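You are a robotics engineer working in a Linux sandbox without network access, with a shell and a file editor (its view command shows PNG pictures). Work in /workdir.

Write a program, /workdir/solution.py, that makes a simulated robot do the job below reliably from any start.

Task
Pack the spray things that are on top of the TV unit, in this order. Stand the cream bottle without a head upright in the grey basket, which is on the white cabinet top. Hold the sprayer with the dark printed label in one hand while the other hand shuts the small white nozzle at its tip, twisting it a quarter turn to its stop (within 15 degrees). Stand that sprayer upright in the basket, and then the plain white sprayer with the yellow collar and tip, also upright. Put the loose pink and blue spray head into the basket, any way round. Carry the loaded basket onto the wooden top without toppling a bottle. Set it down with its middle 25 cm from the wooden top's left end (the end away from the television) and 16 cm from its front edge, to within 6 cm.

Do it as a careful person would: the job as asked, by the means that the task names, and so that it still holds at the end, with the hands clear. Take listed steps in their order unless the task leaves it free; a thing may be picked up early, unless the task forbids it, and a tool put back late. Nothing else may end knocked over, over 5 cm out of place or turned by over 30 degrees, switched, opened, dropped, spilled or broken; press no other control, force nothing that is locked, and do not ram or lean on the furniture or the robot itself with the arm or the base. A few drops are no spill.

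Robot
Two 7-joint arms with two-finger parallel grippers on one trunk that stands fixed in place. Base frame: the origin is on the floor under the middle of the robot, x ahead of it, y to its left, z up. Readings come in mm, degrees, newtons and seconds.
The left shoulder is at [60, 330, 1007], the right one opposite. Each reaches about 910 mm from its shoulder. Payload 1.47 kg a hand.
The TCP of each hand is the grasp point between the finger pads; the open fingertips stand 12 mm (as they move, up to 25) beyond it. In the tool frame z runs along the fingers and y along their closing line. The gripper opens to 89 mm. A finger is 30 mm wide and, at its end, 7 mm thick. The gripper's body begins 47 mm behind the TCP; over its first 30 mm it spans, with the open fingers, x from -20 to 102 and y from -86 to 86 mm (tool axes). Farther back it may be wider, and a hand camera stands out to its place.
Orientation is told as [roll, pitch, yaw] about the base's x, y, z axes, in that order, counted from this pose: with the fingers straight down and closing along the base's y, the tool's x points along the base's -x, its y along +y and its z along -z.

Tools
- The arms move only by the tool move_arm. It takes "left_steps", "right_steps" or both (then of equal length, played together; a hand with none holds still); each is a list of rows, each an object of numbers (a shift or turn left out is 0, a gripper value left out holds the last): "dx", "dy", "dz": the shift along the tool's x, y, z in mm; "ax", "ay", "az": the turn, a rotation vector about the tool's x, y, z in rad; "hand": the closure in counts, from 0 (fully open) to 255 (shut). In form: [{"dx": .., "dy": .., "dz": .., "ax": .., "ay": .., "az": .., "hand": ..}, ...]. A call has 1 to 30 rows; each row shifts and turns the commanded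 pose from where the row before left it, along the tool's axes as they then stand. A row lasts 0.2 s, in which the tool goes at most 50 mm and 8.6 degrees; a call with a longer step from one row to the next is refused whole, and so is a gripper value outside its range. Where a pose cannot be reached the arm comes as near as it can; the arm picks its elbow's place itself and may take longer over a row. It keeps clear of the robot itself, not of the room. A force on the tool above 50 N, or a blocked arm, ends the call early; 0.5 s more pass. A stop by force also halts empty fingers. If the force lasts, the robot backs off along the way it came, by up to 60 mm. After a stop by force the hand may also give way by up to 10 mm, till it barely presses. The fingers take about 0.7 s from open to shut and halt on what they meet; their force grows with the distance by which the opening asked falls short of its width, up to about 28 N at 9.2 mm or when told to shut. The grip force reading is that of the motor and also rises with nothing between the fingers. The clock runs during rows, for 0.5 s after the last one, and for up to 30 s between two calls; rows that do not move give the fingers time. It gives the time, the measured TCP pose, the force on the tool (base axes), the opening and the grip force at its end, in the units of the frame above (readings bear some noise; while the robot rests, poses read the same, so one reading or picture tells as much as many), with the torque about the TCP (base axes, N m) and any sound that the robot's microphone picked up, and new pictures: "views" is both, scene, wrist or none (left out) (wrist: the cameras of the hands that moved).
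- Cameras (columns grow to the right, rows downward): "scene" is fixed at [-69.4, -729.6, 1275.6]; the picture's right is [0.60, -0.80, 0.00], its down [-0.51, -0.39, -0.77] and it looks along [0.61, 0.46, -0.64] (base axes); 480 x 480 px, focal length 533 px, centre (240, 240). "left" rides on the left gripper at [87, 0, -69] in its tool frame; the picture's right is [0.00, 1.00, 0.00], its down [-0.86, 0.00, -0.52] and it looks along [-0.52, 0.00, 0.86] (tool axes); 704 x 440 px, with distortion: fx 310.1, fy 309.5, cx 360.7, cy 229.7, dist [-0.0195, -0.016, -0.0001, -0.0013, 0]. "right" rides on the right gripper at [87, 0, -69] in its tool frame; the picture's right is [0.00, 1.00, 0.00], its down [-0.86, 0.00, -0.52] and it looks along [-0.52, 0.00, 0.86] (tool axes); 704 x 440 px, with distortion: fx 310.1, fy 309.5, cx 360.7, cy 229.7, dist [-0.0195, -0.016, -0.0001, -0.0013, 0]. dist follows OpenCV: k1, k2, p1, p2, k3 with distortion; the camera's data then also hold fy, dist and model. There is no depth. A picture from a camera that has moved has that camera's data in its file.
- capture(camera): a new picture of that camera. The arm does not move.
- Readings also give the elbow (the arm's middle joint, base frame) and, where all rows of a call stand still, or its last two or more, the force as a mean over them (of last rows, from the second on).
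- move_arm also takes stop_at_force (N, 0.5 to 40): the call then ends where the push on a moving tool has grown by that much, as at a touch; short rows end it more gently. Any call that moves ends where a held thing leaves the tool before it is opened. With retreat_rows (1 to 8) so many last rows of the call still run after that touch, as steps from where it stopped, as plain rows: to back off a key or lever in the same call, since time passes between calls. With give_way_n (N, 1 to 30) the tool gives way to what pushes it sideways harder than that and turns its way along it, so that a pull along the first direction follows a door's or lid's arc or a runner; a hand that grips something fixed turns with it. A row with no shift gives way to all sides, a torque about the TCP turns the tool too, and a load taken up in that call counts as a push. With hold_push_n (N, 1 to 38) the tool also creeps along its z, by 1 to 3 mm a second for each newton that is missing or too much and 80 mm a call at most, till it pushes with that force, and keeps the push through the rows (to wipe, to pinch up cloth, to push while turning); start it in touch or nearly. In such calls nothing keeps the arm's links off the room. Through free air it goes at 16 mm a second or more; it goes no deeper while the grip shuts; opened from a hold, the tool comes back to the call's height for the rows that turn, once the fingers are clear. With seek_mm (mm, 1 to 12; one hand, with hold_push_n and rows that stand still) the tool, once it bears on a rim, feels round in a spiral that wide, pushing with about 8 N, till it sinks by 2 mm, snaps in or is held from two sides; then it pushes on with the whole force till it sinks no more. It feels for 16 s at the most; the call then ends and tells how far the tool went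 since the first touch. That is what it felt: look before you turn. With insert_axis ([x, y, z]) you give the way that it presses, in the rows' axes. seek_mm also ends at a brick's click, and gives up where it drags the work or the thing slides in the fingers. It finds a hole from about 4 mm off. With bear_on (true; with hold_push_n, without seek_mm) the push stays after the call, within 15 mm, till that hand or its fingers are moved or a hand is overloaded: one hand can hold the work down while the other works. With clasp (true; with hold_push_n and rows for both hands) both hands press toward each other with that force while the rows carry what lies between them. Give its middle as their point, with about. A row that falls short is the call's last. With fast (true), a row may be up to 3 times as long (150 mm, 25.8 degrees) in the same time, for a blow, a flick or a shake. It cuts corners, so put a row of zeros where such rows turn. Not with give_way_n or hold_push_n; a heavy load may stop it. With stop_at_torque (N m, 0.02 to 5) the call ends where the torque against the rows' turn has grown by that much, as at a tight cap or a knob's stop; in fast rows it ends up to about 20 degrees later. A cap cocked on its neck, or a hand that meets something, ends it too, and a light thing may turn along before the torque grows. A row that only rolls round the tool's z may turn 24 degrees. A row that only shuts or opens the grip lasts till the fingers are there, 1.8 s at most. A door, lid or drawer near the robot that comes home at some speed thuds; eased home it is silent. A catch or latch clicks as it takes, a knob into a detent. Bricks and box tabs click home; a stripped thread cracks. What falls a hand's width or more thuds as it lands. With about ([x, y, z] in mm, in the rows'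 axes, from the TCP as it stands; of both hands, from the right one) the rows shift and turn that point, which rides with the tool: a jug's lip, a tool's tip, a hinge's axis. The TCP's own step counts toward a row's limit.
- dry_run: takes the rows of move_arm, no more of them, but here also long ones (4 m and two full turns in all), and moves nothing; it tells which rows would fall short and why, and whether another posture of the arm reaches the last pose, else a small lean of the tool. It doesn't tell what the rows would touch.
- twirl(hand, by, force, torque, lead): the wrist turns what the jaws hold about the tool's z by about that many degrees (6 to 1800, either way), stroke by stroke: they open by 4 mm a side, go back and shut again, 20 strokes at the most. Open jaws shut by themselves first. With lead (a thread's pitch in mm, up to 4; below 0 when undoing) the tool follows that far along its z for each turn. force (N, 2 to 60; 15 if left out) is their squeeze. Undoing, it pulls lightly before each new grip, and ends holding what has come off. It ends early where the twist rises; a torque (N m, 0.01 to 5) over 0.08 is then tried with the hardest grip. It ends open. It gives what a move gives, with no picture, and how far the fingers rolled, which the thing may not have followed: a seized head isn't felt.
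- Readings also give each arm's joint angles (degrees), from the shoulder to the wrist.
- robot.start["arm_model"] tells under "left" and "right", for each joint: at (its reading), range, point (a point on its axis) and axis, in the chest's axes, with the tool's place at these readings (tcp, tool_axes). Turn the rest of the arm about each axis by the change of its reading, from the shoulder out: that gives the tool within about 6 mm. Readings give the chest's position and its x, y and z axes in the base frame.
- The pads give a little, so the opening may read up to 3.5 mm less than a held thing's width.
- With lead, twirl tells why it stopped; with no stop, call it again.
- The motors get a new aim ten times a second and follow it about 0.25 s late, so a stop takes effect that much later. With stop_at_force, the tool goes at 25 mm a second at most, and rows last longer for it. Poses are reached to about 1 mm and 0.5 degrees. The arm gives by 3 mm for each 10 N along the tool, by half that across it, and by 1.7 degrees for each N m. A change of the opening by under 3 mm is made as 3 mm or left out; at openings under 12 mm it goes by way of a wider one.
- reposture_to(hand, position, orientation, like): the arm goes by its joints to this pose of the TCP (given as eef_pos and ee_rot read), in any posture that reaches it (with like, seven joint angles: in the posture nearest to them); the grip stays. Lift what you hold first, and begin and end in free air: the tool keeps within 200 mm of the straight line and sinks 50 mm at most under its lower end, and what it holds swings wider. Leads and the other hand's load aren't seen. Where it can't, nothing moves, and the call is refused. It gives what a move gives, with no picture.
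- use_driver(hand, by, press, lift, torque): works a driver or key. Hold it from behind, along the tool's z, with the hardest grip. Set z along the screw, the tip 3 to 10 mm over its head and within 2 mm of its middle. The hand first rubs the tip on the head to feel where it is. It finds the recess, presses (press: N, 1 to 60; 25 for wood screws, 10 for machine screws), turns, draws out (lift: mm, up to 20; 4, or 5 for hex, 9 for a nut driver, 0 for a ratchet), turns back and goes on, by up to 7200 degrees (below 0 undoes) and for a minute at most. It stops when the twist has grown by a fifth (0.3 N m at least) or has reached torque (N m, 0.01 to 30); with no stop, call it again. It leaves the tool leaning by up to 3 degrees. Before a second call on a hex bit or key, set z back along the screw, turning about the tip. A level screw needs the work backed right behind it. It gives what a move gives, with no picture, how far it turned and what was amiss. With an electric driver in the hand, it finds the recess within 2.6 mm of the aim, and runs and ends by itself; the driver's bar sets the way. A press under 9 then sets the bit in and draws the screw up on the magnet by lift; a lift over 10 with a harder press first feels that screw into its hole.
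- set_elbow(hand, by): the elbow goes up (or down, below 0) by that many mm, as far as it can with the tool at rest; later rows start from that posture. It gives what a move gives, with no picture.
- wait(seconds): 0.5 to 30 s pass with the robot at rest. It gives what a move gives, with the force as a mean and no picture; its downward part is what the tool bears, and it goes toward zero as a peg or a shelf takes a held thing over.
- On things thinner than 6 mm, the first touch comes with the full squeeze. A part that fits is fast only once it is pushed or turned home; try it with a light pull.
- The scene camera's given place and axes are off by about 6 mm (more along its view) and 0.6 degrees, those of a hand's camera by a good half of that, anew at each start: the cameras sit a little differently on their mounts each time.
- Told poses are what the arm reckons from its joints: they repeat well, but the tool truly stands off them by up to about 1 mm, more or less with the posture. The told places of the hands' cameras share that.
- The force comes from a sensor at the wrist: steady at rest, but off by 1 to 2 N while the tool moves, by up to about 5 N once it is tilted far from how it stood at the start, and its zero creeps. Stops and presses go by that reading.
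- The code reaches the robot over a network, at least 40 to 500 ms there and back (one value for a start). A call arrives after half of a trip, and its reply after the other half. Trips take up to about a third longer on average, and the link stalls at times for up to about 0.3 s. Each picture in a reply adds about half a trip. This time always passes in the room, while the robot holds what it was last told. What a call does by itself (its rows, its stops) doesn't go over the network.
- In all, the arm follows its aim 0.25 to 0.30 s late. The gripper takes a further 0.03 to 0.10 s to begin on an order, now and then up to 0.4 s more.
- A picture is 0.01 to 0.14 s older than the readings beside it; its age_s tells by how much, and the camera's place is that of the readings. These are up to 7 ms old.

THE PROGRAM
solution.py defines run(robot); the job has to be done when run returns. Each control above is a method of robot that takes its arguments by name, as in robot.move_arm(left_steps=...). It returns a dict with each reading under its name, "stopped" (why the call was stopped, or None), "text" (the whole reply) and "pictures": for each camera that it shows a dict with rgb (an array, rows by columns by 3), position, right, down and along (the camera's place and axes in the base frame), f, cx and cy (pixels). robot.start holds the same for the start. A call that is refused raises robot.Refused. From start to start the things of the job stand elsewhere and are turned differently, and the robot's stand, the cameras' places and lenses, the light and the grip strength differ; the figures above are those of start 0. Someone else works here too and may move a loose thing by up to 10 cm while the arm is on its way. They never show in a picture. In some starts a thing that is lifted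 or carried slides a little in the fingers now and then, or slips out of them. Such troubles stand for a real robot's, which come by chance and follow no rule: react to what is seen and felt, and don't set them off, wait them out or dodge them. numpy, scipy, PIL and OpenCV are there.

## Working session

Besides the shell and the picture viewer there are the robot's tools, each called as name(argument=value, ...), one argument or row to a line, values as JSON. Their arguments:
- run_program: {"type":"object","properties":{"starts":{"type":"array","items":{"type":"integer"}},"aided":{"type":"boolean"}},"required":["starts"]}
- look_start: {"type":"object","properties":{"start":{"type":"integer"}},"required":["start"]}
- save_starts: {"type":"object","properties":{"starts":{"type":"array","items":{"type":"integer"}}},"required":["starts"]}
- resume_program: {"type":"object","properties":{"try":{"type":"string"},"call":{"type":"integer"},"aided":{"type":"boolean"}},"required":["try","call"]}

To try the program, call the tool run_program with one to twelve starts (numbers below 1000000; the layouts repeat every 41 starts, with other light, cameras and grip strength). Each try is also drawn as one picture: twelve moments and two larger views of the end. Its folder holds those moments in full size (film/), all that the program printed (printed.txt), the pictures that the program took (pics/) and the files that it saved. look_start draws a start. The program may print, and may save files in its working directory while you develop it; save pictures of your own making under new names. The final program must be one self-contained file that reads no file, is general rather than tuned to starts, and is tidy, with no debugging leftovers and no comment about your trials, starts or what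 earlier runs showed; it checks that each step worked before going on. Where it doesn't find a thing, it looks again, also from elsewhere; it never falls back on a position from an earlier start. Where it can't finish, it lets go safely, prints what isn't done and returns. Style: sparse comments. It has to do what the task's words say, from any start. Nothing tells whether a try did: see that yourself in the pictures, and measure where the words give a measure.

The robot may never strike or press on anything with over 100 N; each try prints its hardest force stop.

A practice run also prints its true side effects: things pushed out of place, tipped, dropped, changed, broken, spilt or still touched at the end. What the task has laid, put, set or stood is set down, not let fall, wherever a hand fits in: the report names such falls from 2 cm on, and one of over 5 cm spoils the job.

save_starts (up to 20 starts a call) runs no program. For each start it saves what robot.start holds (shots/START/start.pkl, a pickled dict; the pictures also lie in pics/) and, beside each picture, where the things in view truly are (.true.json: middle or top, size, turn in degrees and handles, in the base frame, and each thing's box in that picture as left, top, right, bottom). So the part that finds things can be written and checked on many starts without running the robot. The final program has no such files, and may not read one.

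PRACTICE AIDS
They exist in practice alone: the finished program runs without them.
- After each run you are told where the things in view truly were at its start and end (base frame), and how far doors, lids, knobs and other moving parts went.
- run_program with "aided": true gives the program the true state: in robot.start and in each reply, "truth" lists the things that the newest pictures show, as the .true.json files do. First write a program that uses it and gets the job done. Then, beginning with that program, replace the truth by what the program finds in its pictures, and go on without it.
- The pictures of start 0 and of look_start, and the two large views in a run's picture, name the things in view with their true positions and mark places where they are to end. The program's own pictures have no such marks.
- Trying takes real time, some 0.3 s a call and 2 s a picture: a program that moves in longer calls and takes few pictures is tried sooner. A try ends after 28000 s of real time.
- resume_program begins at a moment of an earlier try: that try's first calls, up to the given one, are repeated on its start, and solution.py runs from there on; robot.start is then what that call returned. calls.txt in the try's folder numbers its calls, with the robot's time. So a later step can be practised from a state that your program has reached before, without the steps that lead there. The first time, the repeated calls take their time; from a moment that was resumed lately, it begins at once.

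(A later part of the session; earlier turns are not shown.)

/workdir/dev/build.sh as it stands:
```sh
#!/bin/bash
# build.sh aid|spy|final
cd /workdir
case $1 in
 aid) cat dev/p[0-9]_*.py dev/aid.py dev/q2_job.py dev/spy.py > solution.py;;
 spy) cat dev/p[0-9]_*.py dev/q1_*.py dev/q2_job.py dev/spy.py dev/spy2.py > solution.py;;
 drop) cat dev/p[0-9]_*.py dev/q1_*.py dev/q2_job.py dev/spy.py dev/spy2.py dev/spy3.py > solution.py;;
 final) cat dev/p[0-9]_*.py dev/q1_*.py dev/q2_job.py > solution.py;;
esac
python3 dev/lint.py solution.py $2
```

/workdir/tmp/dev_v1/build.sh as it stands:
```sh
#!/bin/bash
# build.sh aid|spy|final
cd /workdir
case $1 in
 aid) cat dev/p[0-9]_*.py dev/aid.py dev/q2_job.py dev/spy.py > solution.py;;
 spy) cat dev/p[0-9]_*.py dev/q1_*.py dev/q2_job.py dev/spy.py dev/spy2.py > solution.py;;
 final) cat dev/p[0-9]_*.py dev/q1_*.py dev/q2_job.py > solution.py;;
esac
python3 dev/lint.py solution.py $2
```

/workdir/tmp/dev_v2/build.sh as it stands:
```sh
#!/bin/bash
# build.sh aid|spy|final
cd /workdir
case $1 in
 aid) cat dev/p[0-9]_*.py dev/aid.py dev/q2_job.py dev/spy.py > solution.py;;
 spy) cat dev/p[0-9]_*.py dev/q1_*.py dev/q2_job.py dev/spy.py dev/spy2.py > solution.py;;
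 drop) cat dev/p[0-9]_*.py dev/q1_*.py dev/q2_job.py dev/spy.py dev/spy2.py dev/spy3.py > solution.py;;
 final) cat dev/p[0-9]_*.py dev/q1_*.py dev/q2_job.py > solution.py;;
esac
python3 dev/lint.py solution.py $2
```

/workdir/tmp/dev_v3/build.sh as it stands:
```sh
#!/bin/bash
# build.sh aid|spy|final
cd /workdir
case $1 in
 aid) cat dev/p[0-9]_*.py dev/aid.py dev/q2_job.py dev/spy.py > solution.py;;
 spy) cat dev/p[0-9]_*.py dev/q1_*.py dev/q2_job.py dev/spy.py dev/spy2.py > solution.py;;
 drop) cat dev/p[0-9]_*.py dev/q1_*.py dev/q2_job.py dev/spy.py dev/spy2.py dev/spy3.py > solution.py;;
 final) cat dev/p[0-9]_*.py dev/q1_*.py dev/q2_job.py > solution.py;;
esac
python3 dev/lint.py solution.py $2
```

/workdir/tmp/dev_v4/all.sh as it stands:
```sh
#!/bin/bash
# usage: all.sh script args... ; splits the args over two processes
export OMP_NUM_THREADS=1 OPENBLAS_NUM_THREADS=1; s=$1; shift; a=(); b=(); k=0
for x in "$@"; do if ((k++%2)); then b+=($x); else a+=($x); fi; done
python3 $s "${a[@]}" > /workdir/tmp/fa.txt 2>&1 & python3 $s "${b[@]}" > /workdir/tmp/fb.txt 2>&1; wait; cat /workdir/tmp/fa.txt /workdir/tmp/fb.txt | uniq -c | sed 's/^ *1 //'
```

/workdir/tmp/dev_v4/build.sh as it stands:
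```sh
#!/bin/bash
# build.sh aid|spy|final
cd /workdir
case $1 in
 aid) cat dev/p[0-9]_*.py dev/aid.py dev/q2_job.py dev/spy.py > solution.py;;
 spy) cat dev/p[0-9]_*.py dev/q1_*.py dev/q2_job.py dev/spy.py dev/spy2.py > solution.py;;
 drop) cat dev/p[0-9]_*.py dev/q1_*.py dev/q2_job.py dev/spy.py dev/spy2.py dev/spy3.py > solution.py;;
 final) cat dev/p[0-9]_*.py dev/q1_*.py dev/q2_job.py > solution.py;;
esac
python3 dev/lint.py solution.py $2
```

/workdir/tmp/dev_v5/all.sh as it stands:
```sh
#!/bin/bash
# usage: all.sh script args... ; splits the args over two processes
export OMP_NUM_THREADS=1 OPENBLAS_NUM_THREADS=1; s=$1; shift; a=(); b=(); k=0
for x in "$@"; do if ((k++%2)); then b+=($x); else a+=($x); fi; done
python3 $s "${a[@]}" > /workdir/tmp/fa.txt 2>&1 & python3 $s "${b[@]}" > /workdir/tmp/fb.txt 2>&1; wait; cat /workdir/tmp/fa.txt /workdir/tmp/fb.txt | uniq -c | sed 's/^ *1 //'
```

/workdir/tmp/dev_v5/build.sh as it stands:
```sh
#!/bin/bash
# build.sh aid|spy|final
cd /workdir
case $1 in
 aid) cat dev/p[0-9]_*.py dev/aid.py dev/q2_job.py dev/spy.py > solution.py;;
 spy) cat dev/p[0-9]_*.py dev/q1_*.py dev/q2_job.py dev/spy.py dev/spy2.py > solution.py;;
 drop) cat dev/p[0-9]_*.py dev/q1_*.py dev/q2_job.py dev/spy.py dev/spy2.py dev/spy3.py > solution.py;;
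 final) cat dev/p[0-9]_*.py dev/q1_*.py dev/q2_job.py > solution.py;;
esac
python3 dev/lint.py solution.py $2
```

```bash
cd /workdir; dev/all.sh dev/fake.py 21 2 | cut -c1-200; dev/build.sh spy
```

```text
21 ok bas l c9.8 162,3>89|bas r c9.8 -22,117>89|bas l c11.3 61,120>75|bas r c11.3 -159,-6>75 legs 30 sim 293 cpu 31
2 ok bas l c1.6 52,-117>180|bas r c1.6 -22,117>180|bas l c3.4 68,-117>180|bas r c3.4 -22,117>180 legs 30 sim 289 cpu 20
```

run_program(
  starts=[21,2,5,32,0,62],
  aided=true,
)

```text
start 21: the program ran to its end; ended at 317 s after 159 calls; force stops 0; side effects: none; picture: runs/035_start21/film.png
truly, at the start (base frame, mm): spray bottle middle [523.0, -249.0, 519.0], turned 88.0 degrees; grey basket top [555.0, 112.0, 423.0], turned -179.0 degrees; garden sprayer middle [496.0, -370.0, 519.0], turned -90.0 degrees; triggerless white spray head nozzle middle [496.0, -321.0, 645.0], turned to 90.0 degrees (shut 0.0, open 90.0); triggerless sprayer middle [496.0, -540.0, 519.0], turned -90.0 degrees; pink and blue spray head middle [625.0, -47.0, 513.0], turned 90.0 degrees; basket middle [555.0, 112.0, 473.0], turned -179.0 degrees; wooden tv unit top top [610.0, -390.0, 442.0], turned -90.0 degrees; triggerless white spray head middle [496.0, -366.0, 550.0], turned -90.0 degrees; triggerless yellow-tipped spray head nozzle middle [496.0, -491.0, 645.0], turned to 90.0 degrees (shut 0.0, open 90.0); triggerless yellow-tipped spray head middle [496.0, -536.0, 550.0], turned -90.0 degrees; wall lights switch middle [753.0, 1.0, 625.0], turned to 6.0 degrees (shut -6.0, open 6.0); tv light switch middle [753.0, -30.0, 625.0], turned to 6.0 degrees (shut -6.0, open 6.0); ceiling light switch middle [753.0, 32.0, 625.0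], turned to 6.0 degrees (shut -6.0, open 6.0)
truly, at the end (base frame, mm): spray bottle middle [669.0, -394.0, 522.0], turned 119.0 degrees; grey basket top [586.0, -357.0, 445.0], turned 180.0 degrees; garden sprayer middle [584.0, -315.0, 522.0], turned -121.0 degrees; triggerless white spray head nozzle middle [609.0, -273.0, 648.0], turned to 0.0 degrees (shut 0.0, open 90.0); triggerless sprayer middle [502.0, -401.0, 522.0], turned -30.0 degrees; pink and blue spray head middle [684.0, -290.0, 538.0], turned 58.0 degrees; basket middle [586.0, -357.0, 495.0], turned 180.0 degrees; wooden tv unit top top [610.0, -390.0, 442.0], turned -90.0 degrees; triggerless yellow-tipped spray head nozzle middle [460.0, -376.0, 648.0], turned to 90.0 degrees (shut 0.0, open 90.0); triggerless yellow-tipped spray head middle [499.0, -399.0, 553.0], turned -30.0 degrees; triggerless white spray head middle [586.0, -311.0, 553.0], turned -121.0 degrees
truly, parts that move: triggerless white spray head nozzle turns from 0 (shut) to 90 (open) degrees: 90 at the start, -0 to 90 on the way, 0 at the end; triggerless yellow-tipped spray head nozzle turns from 0 (shut) to 90 (open) degrees: 90 at the start, 90 to 90 on the way, 90 at the end; wall lights switch turns from -6 (shut) to 6 (open) degrees: 6 at the start, 6 to 6 on the way, 6 at the end; tv light switch turns from -6 (shut) to 6 (open) degrees: 6 at the start, 6 to 6 on the way, 6 at the end; ceiling light switch turns from -6 (shut) to 6 (open) degrees: 6 at the start, 6 to 6 on the way, 6 at the end; pink and blue spray head trigger turns from 0 (shut) to 20 (open) degrees: -0 at the start, -0 to -0 on the way, -0 at the end; pink and blue spray head nozzle turns from 0 (shut) to 90 (open) degrees: 90 at the start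, 90 to 90 on the way, 90 at the end; right white drawer slides from 0 (shut) to 260 (open) mm: 0 at the start, 0 to 0 on the way, 0 at the end
All done.

start 2: the program ran to its end; ended at 356 s after 180 calls; force stops 0; side effects: none; picture: runs/035_start2/film.png
truly, at the start (base frame, mm): spray bottle middle [500.0, -223.0, 519.0], turned -90.0 degrees; grey basket top [491.0, 114.0, 423.0], turned 155.0 degrees; garden sprayer middle [500.0, -373.0, 519.0], turned -90.0 degrees; triggerless white spray head nozzle middle [500.0, -324.0, 645.0], turned to 90.0 degrees (shut 0.0, open 90.0); triggerless sprayer middle [500.0, -543.0, 519.0], turned -90.0 degrees; pink and blue spray head middle [636.0, 11.0, 514.0], turned 89.0 degrees; basket middle [491.0, 114.0, 473.0], turned 155.0 degrees; wooden tv unit top top [560.0, -340.0, 442.0], turned -90.0 degrees; tv light switch middle [703.0, 20.0, 625.0], turned to 6.0 degrees (shut -6.0, open 6.0); triggerless white spray head middle [500.0, -369.0, 550.0], turned -90.0 degrees; wall lights switch middle [703.0, 51.0, 625.0], turned to 6.0 degrees (shut -6.0, open 6.0); ceiling light switch middle [703.0, 82.0, 625.0], turned to 6.0 degrees (shut -6.0, open 6.0); triggerless yellow-tipped spray head nozzle middle [500.0, -494.0, 645.0], turned to 90.0 degrees (shut 0.0, open 90.0); triggerless yellow-tipped spray head middle [500.0, -539.0, 550.0], turned -90.0 degrees; pink and blue spray head trigger middle [635.0, -28.0, 471.0], turned to -0.0 degrees (shut 0.0, open 20.0); pink and blue spray head nozzle middle [634.0, -55.0, 448.0], turned to 90.0 degrees (shut 0.0, open 90.0)
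truly, at the end (base frame, mm): spray bottle middle [533.0, -281.0, 522.0], turned 4.0 degrees; grey basket top [534.0, -307.0, 445.0], turned -180.0 degrees; garden sprayer middle [615.0, -352.0, 522.0], turned -110.0 degrees; triggerless white spray head nozzle middle [631.0, -306.0, 648.0], turned to 0.0 degrees (shut 0.0, open 90.0); triggerless sprayer middle [450.0, -350.0, 522.0], turned 25.0 degrees; pink and blue spray head middle [431.0, -243.0, 538.0], turned 114.0 degrees; basket middle [534.0, -307.0, 495.0], turned -180.0 degrees; wooden tv unit top top [560.0, -340.0, 442.0], turned -90.0 degrees; triggerless yellow-tipped spray head nozzle middle [406.0, -370.0, 648.0], turned to 90.0 degrees (shut 0.0, open 90.0); triggerless yellow-tipped spray head middle [447.0, -351.0, 553.0], turned 25.0 degrees; triggerless white spray head middle [616.0, -349.0, 553.0], turned -110.0 degrees; pink and blue spray head trigger middle [443.0, -270.0, 488.0], turned to -0.0 degrees (shut 0.0, open 20.0); pink and blue spray head nozzle middle [452.0, -290.0, 461.0], turned to 90.0 degrees (shut 0.0, open 90.0)
truly, parts that move: triggerless white spray head nozzle turns from 0 (shut) to 90 (open) degrees: 90 at the start, -0 to 90 on the way, 0 at the end; tv light switch turns from -6 (shut) to 6 (open) degrees: 6 at the start, 6 to 6 on the way, 6 at the end; wall lights switch turns from -6 (shut) to 6 (open) degrees: 6 at the start, 6 to 6 on the way, 6 at the end; ceiling light switch turns from -6 (shut) to 6 (open) degrees: 6 at the start, 6 to 6 on the way, 6 at the end; triggerless yellow-tipped spray head nozzle turns from 0 (shut) to 90 (open) degrees: 90 at the start, 90 to 90 on the way, 90 at the end; pink and blue spray head trigger turns from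 0 (shut) to 20 (open) degrees: -0 at the start, -0 to -0 on the way, -0 at the end; pink and blue spray head nozzle turns from 0 (shut) to 90 (open) degrees: 90 at the start, 90 to 90 on the way, 90 at the end
Setback: the pink and blue spray head may have moved.
Setback: the right arm was refused a move: it found no way there; nothing moved.
All done.

start 5: the program ran to its end; ended at 408 s after 193 calls; force stops 0; side effects: none; picture: runs/035_start5/film.png
truly, at the start (base frame, mm): spray bottle middle [534.0, -203.0, 519.0], turned -3.0 degrees; grey basket top [570.0, 61.0, 423.0], turned -90.0 degrees; garden sprayer middle [550.0, -327.0, 519.0], turned -90.0 degrees; triggerless white spray head nozzle middle [550.0, -279.0, 645.0], turned to 90.0 degrees (shut 0.0, open 90.0); triggerless sprayer middle [550.0, -497.0, 519.0], turned -90.0 degrees; pink and blue spray head middle [719.0, -58.0, 513.0], turned 55.0 degrees; basket middle [570.0, 61.0, 473.0], turned -90.0 degrees; wooden tv unit top top [610.0, -390.0, 442.0], turned -90.0 degrees; triggerless white spray head middle [550.0, -323.0, 550.0], turned -90.0 degrees; triggerless yellow-tipped spray head nozzle middle [550.0, -449.0, 645.0], turned to 90.0 degrees (shut 0.0, open 90.0); ceiling light switch middle [753.0, 32.0, 625.0], turned to 6.0 degrees (shut -6.0, open 6.0); wall lights switch middle [753.0, 1.0, 625.0], turned to 6.0 degrees (shut -6.0, open 6.0); tv light switch middle [753.0, -30.0, 625.0], turned to 6.0 degrees (shut -6.0, open 6.0); triggerless yellow-tipped spray head middle [550.0, -493.0, 550.0], turned -90.0 degrees; pink and blue spray head trigger middle [701.0, -82.0, 463.0], turned to -0.0 degrees (shut 0.0, open 20.0)
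truly, at the end (base frame, mm): spray bottle middle [589.0, -392.0, 522.0], turned -62.0 degrees; grey basket top [590.0, -357.0, 445.0], turned -180.0 degrees; garden sprayer middle [672.0, -309.0, 522.0], turned 151.0 degrees; triggerless white spray head nozzle middle [714.0, -333.0, 648.0], turned to 0.0 degrees (shut 0.0, open 90.0); triggerless sprayer middle [503.0, -317.0, 522.0], turned -119.0 degrees; pink and blue spray head middle [507.0, -398.0, 538.0], turned 29.0 degrees; basket middle [590.0, -357.0, 495.0], turned -180.0 degrees; wooden tv unit top top [610.0, -390.0, 442.0], turned -90.0 degrees; triggerless yellow-tipped spray head nozzle middle [527.0, -274.0, 648.0], turned to 90.0 degrees (shut 0.0, open 90.0); triggerless yellow-tipped spray head middle [505.0, -313.0, 553.0], turned -119.0 degrees; pink and blue spray head trigger middle [481.0, -413.0, 488.0], turned to -0.0 degrees (shut 0.0, open 20.0); triggerless white spray head middle [675.0, -311.0, 553.0], turned 151.0 degrees; basket middle [420.0, 800.0, 813.0], turned -4.0 degrees; pink and blue spray head nozzle middle [462.0, -424.0, 461.0], turned to 90.0 degrees (shut 0.0, open 90.0)
truly, parts that move: triggerless white spray head nozzle turns from 0 (shut) to 90 (open) degrees: 90 at the start, -0 to 90 on the way, 0 at the end; triggerless yellow-tipped spray head nozzle turns from 0 (shut) to 90 (open) degrees: 90 at the start, 90 to 90 on the way, 90 at the end; ceiling light switch turns from -6 (shut) to 6 (open) degrees: 6 at the start, 6 to 6 on the way, 6 at the end; wall lights switch turns from -6 (shut) to 6 (open) degrees: 6 at the start, 6 to 6 on the way, 6 at the end; tv light switch turns from -6 (shut) to 6 (open) degrees: 6 at the start, 6 to 6 on the way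, 6 at the end; pink and blue spray head trigger turns from 0 (shut) to 20 (open) degrees: -0 at the start, -0 to -0 on the way, -0 at the end; pink and blue spray head nozzle turns from 0 (shut) to 90 (open) degrees: 90 at the start, 90 to 90 on the way, 90 at the end; left white drawer slides from 0 (shut) to 260 (open) mm: 0 at the start, 0 to 0 on the way, 0 at the end
Setback: the place for the pink and blue spray head has changed.
All done.

start 32: the program ran to its end; ended at 457 s after 221 calls; force stops 0; side effects: none; picture: runs/035_start32/film.png
truly, at the start (base frame, mm): spray bottle middle [600.0, -274.0, 519.0], turned -90.0 degrees; grey basket top [550.0, 115.0, 423.0], turned 97.0 degrees; garden sprayer middle [600.0, -424.0, 519.0], turned -90.0 degrees; triggerless white spray head nozzle middle [600.0, -376.0, 645.0], turned to 90.0 degrees (shut 0.0, open 90.0); triggerless sprayer middle [600.0, -594.0, 519.0], turned -90.0 degrees; pink and blue spray head middle [716.0, 62.0, 442.0], turned -2.0 degrees; basket middle [550.0, 115.0, 473.0], turned 97.0 degrees; wooden tv unit top top [660.0, -340.0, 442.0], turned -90.0 degrees; wall lights switch middle [803.0, 51.0, 625.0], turned to 6.0 degrees (shut -6.0, open 6.0); ceiling light switch middle [803.0, 82.0, 625.0], turned to 6.0 degrees (shut -6.0, open 6.0); tv light switch middle [803.0, 20.0, 625.0], turned to 6.0 degrees (shut -6.0, open 6.0)
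truly, at the end (base frame, mm): spray bottle middle [686.0, -312.0, 522.0], turned -10.0 degrees; grey basket top [648.0, -303.0, 445.0], turned 76.0 degrees; garden sprayer middle [625.0, -210.0, 522.0], turned -140.0 degrees; triggerless white spray head nozzle middle [662.0, -179.0, 648.0], turned to 0.0 degrees (shut 0.0, open 90.0); triggerless sprayer middle [590.0, -374.0, 522.0], turned -35.0 degrees; pink and blue spray head middle [753.0, -189.0, 514.0], turned -36.0 degrees; basket middle [648.0, -303.0, 495.0], turned 76.0 degrees; wooden tv unit top top [660.0, -340.0, 442.0], turned -90.0 degrees; triggerless yellow-tipped spray head nozzle middle [551.0, -346.0, 648.0], turned to 90.0 degrees (shut 0.0, open 90.0); triggerless yellow-tipped spray head middle [587.0, -372.0, 553.0], turned -35.0 degrees; triggerless white spray head middle [628.0, -208.0, 553.0], turned -140.0 degrees
truly, parts that move: triggerless white spray head nozzle turns from 0 (shut) to 90 (open) degrees: 90 at the start, -0 to 90 on the way, 0 at the end; wall lights switch turns from -6 (shut) to 6 (open) degrees: 6 at the start, 6 to 6 on the way, 6 at the end; ceiling light switch turns from -6 (shut) to 6 (open) degrees: 6 at the start, 6 to 6 on the way, 6 at the end; tv light switch turns from -6 (shut) to 6 (open) degrees: 6 at the start, 6 to 6 on the way, 6 at the end; pink and blue spray head trigger turns from 0 (shut) to 20 (open) degrees: -0 at the start, -0 to -0 on the way, -0 at the end; pink and blue spray head nozzle turns from 0 (shut) to 90 (open) degrees: 90 at the start, 90 to 90 on the way, 90 at the end; triggerless yellow-tipped spray head nozzle turns from 0 (shut) to 90 (open) degrees: 90 at the start, 90 to 90 on the way, 90 at the end; right white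 drawer slides from 0 (shut) to 260 (open) mm: 0 at the start, 0 to 0 on the way, 0 at the end
Setback: the basket was in the way of the pink and blue spray head.
Setback: the way to the pink and blue spray head is not clear.
All done.

start 0: the program ran to its end; ended at 424 s after 211 calls; force stops 0; side effects: none; picture: runs/035_start0/film.png
truly, at the start (base frame, mm): spray bottle middle [485.0, -193.0, 519.0], turned 3.0 degrees; grey basket top [522.0, 168.0, 423.0], turned 3.0 degrees; garden sprayer middle [550.0, -411.0, 519.0], turned -90.0 degrees; triggerless white spray head nozzle middle [550.0, -363.0, 645.0], turned to 90.0 degrees (shut 0.0, open 90.0); triggerless sprayer middle [550.0, -581.0, 519.0], turned -90.0 degrees; pink and blue spray head middle [706.0, 82.0, 442.0], turned -176.0 degrees; basket middle [522.0, 168.0, 473.0], turned 3.0 degrees; wooden tv unit top top [610.0, -340.0, 442.0], turned -90.0 degrees; ceiling light switch middle [753.0, 82.0, 625.0], turned to 6.0 degrees (shut -6.0, open 6.0); wall lights switch middle [753.0, 51.0, 625.0], turned to 6.0 degrees (shut -6.0, open 6.0); tv light switch middle [753.0, 20.0, 625.0], turned to 6.0 degrees (shut -6.0, open 6.0); triggerless white spray head middle [550.0, -407.0, 550.0], turned -90.0 degrees; pink and blue spray head trigger middle [733.0, 31.0, 436.0], turned to -0.0 degrees (shut 0.0, open 20.0); pink and blue spray head nozzle middle [755.0, 3.0, 432.0], turned to 90.0 degrees (shut 0.0, open 90.0)
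truly, at the end (base frame, mm): spray bottle middle [674.0, -337.0, 522.0], turned 42.0 degrees; grey basket top [589.0, -302.0, 445.0], turned 0.0 degrees; garden sprayer middle [586.0, -264.0, 522.0], turned -113.0 degrees; triggerless white spray head nozzle middle [605.0, -219.0, 648.0], turned to 0.0 degrees (shut 0.0, open 90.0); triggerless sprayer middle [500.0, -349.0, 522.0], turned 3.0 degrees; pink and blue spray head middle [564.0, -380.0, 538.0], turned -163.0 degrees; basket middle [589.0, -302.0, 495.0], turned 0.0 degrees; wooden tv unit top top [610.0, -340.0, 442.0], turned -90.0 degrees; triggerless yellow-tipped spray head nozzle middle [452.0, -351.0, 648.0], turned to 90.0 degrees (shut 0.0, open 90.0); triggerless yellow-tipped spray head middle [497.0, -349.0, 553.0], turned 3.0 degrees; triggerless white spray head middle [587.0, -260.0, 553.0], turned -113.0 degrees; pink and blue spray head trigger middle [592.0, -371.0, 488.0], turned to -0.0 degrees (shut 0.0, open 20.0)
truly, parts that move: triggerless white spray head nozzle turns from 0 (shut) to 90 (open) degrees: 90 at the start, -0 to 90 on the way, 0 at the end; ceiling light switch turns from -6 (shut) to 6 (open) degrees: 6 at the start, 6 to 6 on the way, 6 at the end; wall lights switch turns from -6 (shut) to 6 (open) degrees: 6 at the start, 6 to 6 on the way, 6 at the end; tv light switch turns from -6 (shut) to 6 (open) degrees: 6 at the start, 6 to 6 on the way, 6 at the end; pink and blue spray head trigger turns from 0 (shut) to 20 (open) degrees: -0 at the start, -0 to -0 on the way, -0 at the end; pink and blue spray head nozzle turns from 0 (shut) to 90 (open) degrees: 90 at the start, 90 to 90 on the way, 90 at the end; triggerless yellow-tipped spray head nozzle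 turns from 0 (shut) to 90 (open) degrees: 90 at the start, 90 to 90 on the way, 90 at the end; right white drawer slides from 0 (shut) to 260 (open) mm: 0 at the start, 0 to 0 on the way, 0 at the end
Setback: the basket was in the way of the pink and blue spray head.
Setback: the pink and blue spray head is not where it was.
All done.

start 62: the program ran to its end; ended at 332 s after 160 calls; force stops 0; side effects: none; picture: runs/035_start62/film.png
truly, at the start (base frame, mm): spray bottle middle [523.0, -249.0, 519.0], turned 88.0 degrees; grey basket top [555.0, 112.0, 423.0], turned -179.0 degrees; garden sprayer middle [496.0, -370.0, 519.0], turned -90.0 degrees; triggerless white spray head nozzle middle [496.0, -321.0, 645.0], turned to 90.0 degrees (shut 0.0, open 90.0); triggerless sprayer middle [496.0, -540.0, 519.0], turned -90.0 degrees; pink and blue spray head middle [623.0, -37.0, 513.0], turned 76.0 degrees; basket middle [555.0, 112.0, 473.0], turned -179.0 degrees; wooden tv unit top top [610.0, -390.0, 442.0], turned -90.0 degrees; ceiling light switch middle [753.0, 32.0, 625.0], turned to 6.0 degrees (shut -6.0, open 6.0); wall lights switch middle [753.0, 1.0, 625.0], turned to 6.0 degrees (shut -6.0, open 6.0); tv light switch middle [753.0, -30.0, 625.0], turned to 6.0 degrees (shut -6.0, open 6.0); triggerless white spray head middle [496.0, -366.0, 550.0], turned -90.0 degrees; triggerless yellow-tipped spray head nozzle middle [496.0, -491.0, 645.0], turned to 90.0 degrees (shut 0.0, open 90.0); triggerless yellow-tipped spray head middle [496.0, -536.0, 550.0], turned -90.0 degrees; pink and blue spray head trigger middle [616.0, -66.0, 463.0], turned to -0.0 degrees (shut 0.0, open 20.0)
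truly, at the end (base frame, mm): spray bottle middle [666.0, -395.0, 522.0], turned 117.0 degrees; grey basket top [582.0, -356.0, 445.0], turned -180.0 degrees; garden sprayer middle [578.0, -313.0, 522.0], turned -120.0 degrees; triggerless white spray head nozzle middle [603.0, -271.0, 648.0], turned to 0.0 degrees (shut 0.0, open 90.0); triggerless sprayer middle [500.0, -401.0, 522.0], turned -32.0 degrees; pink and blue spray head middle [664.0, -289.0, 538.0], turned 120.0 degrees; basket middle [582.0, -356.0, 495.0], turned -180.0 degrees; wooden tv unit top top [610.0, -390.0, 442.0], turned -90.0 degrees; triggerless yellow-tipped spray head nozzle middle [458.0, -375.0, 648.0], turned to 90.0 degrees (shut 0.0, open 90.0); triggerless yellow-tipped spray head middle [496.0, -399.0, 553.0], turned -32.0 degrees; triggerless white spray head middle [580.0, -310.0, 553.0], turned -120.0 degrees; basket middle [420.0, 800.0, 813.0], turned -4.0 degrees
truly, parts that move: triggerless white spray head nozzle turns from 0 (shut) to 90 (open) degrees: 90 at the start, -0 to 90 on the way, 0 at the end; ceiling light switch turns from -6 (shut) to 6 (open) degrees: 6 at the start, 6 to 6 on the way, 6 at the end; wall lights switch turns from -6 (shut) to 6 (open) degrees: 6 at the start, 6 to 6 on the way, 6 at the end; tv light switch turns from -6 (shut) to 6 (open) degrees: 6 at the start, 6 to 6 on the way, 6 at the end; triggerless yellow-tipped spray head nozzle turns from 0 (shut) to 90 (open) degrees: 90 at the start, 90 to 90 on the way, 90 at the end; pink and blue spray head trigger turns from 0 (shut) to 20 (open) degrees: -0 at the start, -0 to -0 on the way, -0 at the end; pink and blue spray head nozzle turns from 0 (shut) to 90 (open) degrees: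 90 at the start, 90 to 90 on the way, 90 at the end; right white drawer slides from 0 (shut) to 260 (open) mm: 0 at the start, 0 to 0 on the way, 0 at the end
All done.
```

```bash
cd /workdir; dev/build.sh final -u; for s in 21 5 32; do echo == $s; grep "PLAN the basket\|BOTH" runs/035_start$s/log.txt | cut -c1-200; done; ls runs/035_start32/pics/*.png | xargs -n1 basename | sort -n | tail -3
```

```text
no such attribute: set()
long lines: []
== 21
PLAN the basket left w 3.2 cost 6.1 heading -39 tilt 20 goal [ 582.3 -353.5  442. ] tilt 0 sway 0
PLAN the basket right w 3.2 cost 6.1 heading 91 tilt 13 goal [ 582.3 -353.5  442. ] tilt 0 sway 0
145 t287 BOTH deliver/move_basket/glide_together [490.5 229.5 542.7] F [-0.7  2.7 -1.5] o 3.2 [576.2  -2.9 529.6] F [ 0.7 -2.3 -1.9] o 3.2  
146 t293 BOTH deliver/move_basket/glide_together [507.1 -86.3 542.9] F [0.5 3.6 0.1] o 3.2 [ 588.  -321.2  530. ] F [ 0.1 -3.  -3.6] o 3.2  
147 t297 BOTH deliver/move_basket/glide_together [ 526.3 -238.1  542.8] F [-0.5  1.9  0.2] o 3.2 [ 605.3 -473.5  529.5] F [ 0.2 -1.9 -4.1] o 3.2  
148 t299 BOTH move_basket/lower/glide_together [ 527.3 -238.1  523. ] F [-0.6  2.2  1.5] o 3.2 [ 606.2 -473.2  509. ] F [ 0.9 -2.3 -2.9] o 3.2 stopped in row 9 (left hand): the force on the tool chang
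149 t300 BOTH move_basket/lower/glide_together [ 526.7 -238.6  523.2] F [ 0.5  0.9 -0.2] o 3.2 [ 606.5 -473.2  505.6] F [-0.4 -0.9  0.5] o 3.2 stopped in row 4 (left hand): the force on the tool chang
== 5
PLAN the basket left w 3.2 cost 9.9 heading 0 tilt 13 goal [572.4  81.6 420. ] tilt 0 sway 0
PLAN the basket right w 3.2 cost 9.9 heading 139 tilt 20 goal [572.4  81.6 420. ] tilt 0 sway 0
151 t320 BOTH deliver/move_basket/glide_together [454.2  68.  507.6] F [-2.   2.8 -1.3] o 3.2 [ 567.3 -100.7  536.3] F [ 1.9 -2.9 -2.5] o 5.2  
152 t327 BOTH deliver/move_basket/glide_together [577.9 192.4 511.2] F [-3.4 -1.6  0.6] o 3.2 [407.6  84.7 540.6] F [ 3.2  0.9 -4.3] o 4.8  
153 t330 BOTH move_basket/lower/glide_together [579.7 192.2 485.1] F [-1.9 -1.4  0.9] o 3.2 [408.6  85.5 513.7] F [-0.1 -0.3  2.6] o 4.8 stopped in row 12 (left hand): the force on the tool changed by
154 t331 BOTH move_basket/lower/glide_together [578.8 192.5 485. ] F [-2.1 -1.1  0.5] o 3.2 [407.9  85.7 513.7] F [ 2.5 -0.1 -1.5] o 4.8 stopped in row 3 (right hand): the force on the tool changed by
PLAN the basket left w 3.2 cost 8.5 heading -41 tilt 20 goal [ 585.1 -353.4  442. ] tilt 0 sway 0
PLAN the basket right w 3.2 cost 8.5 heading 40 tilt 20 goal [ 585.1 -353.4  442. ] tilt 0 sway 0
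176 t373 BOTH deliver/move_basket/glide_together [511.  194.5 542.2] F [-1.4  2.  -2. ] o 3.2 [630.5 -39.6 531.2] F [ 1.3 -2.4 -2. ] o 3.2  
177 t380 BOTH deliver/move_basket/glide_together [ 508.8 -184.2  543.6] F [-0.5  2.7 -3. ] o 3.2 [ 631.2 -417.6  530.4] F [ 0.5 -3.  -1. ] o 3.2  
178 t382 BOTH deliver/move_basket/glide_together [ 527.1 -237.6  544.3] F [-0.8  2.2 -3.4] o 3.2 [ 649.7 -471.3  529.8] F [ 0.3 -2.7 -0.5] o 3.2  
179 t385 BOTH move_basket/lower/glide_together [ 527.9 -238.1  519.6] F [-0.4  0.7 -2.7] o 3.2 [ 650.7 -471.7  506.6] F [-0.3 -0.7 -1.1] o 3.2 stopped in row 11 (right hand): the force on the tool cha
180 t386 BOTH move_basket/lower/glide_together [ 529.1 -239.8  518. ] F [-1.3  0.4 -0.2] o 3.2 [ 651.8 -473.5  506.4] F [ 0.3 -1.3 -1. ] o 3.2 stopped in row 4 (right hand): the force on the tool chan
== 32
PLAN the basket left w 3.2 cost 5.7 heading 7 tilt 13 goal [561.9 231.6 420. ] tilt 0 sway 0
PLAN the basket right w 3.2 cost 5.7 heading 47 tilt 20 goal [561.9 231.6 420. ] tilt 0 sway 0
125 t254 BOTH plan_pick/move_basket/glide_together [432.1 122.8 507.8] F [-1.7  2.4 -0.8] o 3.3 [572.8 -45.2 526.2] F [ 1.4 -2.4 -2.1] o 4.5  
126 t257 BOTH plan_pick/move_basket/glide_together [445.6 236.2 509.3] F [-1.5  2.6 -0.4] o 3.3 [589.3  70.6 527.8] F [ 2.  -3.  -2.2] o 4.5  
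127 t260 BOTH move_basket/lower/glide_together [446.  237.1 484.4] F [-0.5  1.8 -1.1] o 3.3 [590.   71.5 502.1] F [ 0.7 -1.7 -1. ] o 4.5 stopped in row 11 (left hand): the force on the tool changed by
128 t261 BOTH move_basket/lower/glide_together [446.3 237.3 484.4] F [-1.6  2.3  1.2] o 3.3 [590.5  71.9 502.1] F [ 1.2 -2.2 -0.3] o 3.9 stopped in row 3 (left hand): the force on the tool changed by 
PLAN the basket left w 3.2 cost 13.2 heading -60 tilt 32 goal [ 648.  -303.4  442. ] tilt 0 sway 0
PLAN the basket right w 3.2 cost 13.2 heading 48 tilt 20 goal [ 648.  -303.4  442. ] tilt 0 sway 0
208 t426 BOTH deliver/move_basket/glide_together [437.3 265.6 543. ] F [-1.   2.2 -1.4] o 3.3 [593.5  78.  548. ] F [ 1.4 -2.4 -1.6] o 4.5  
209 t433 BOTH deliver/move_basket/glide_together [507.2 -65.2 544.2] F [ 0.4  2.5 -3.1] o 3.6 [ 605.8 -288.7  546.4] F [-0.2 -3.4  0.4] o 4.5  
210 t437 BOTH deliver/move_basket/glide_together [ 540.4 -228.8  543.7] F [ 1.9  2.8 -4.1] o 3.6 [ 615.6 -461.6  545.2] F [-1.7 -2.6  1. ] o 4.5  
211 t439 BOTH move_basket/lower/glide_together [ 541.  -231.3  521.3] F [ 0.8  2.7 -1.5] o 3.6 [ 616.6 -463.7  524. ] F [-0.4 -3.4 -1.2] o 4.5 stopped in row 10 (right hand): the force on the tool cha
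212 t441 BOTH move_basket/lower/glide_together [ 542.5 -231.6  520.3] F [ 1.   1.6 -1. ] o 3.6 [ 617.9 -464.3  523.9] F [-1.2 -1.6 -0.5] o 4.5 stopped in row 4 (right hand): the force on the tool chan
240_right.png
254_left.png
257_right.png
```

```bash
cd /workdir; ls; ls dev runs | head -100; cp -r dev tmp/dev_v6; dev/build.sh final -u; wc solution.py; md5sum solution.py
```

```text
dev
pics
runs
shots
solution.py
start0
tmp
dev:
aid.py
all.sh
build.sh
data.py
ds.py
e1.py
e2.py
e3.py
e4.py
e5.py
fake.py
fuzz.py
kin.py
lint.py
mont.py
off.py
p1_base.py
p2_kin.py
p3_shapes.py
p4_view.py
p5_find.py
p6_scene.py
p7_arm.py
p8_plan.py
p9_things.py
q1_lookout.py
q2_job.py
qs.py
rec.py
show.sh
spy.py
spy2.py
spy3.py
vis.py
x2.py
x3.py
xlib.py

runs:
003_start0
004_start0
005_start15
006_start1
007_start18
007_start4
008_start18
008_start4
009_start18
010_start18
011_start41
011_start48
011_start51
011_start73
012_start24
012_start29
012_start34
012_start73
013_start2
013_start3
013_start5
013_start6
013_start8
013_start9
014_start10
014_start11
014_start12
014_start3
014_start7
015_start10
015_start11
015_start12
015_start3
015_start7
016_start13
016_start14
016_start16
016_start17
016_start19
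016_start20
017_start58
017_start62
017_start63
017_start64
017_start66
018_start17
018_start22
019_start67
019_start68
019_start69
019_start71
019_start72
019_start76
019_start77
019_start78
020_start103
020_start104
020_start107
020_start108
020_start110
no such attribute: set()
long lines: []
  2169  12240 105646 solution.py
ce292cc3427ef4e9ceb2c23cf2021486  solution.py
```

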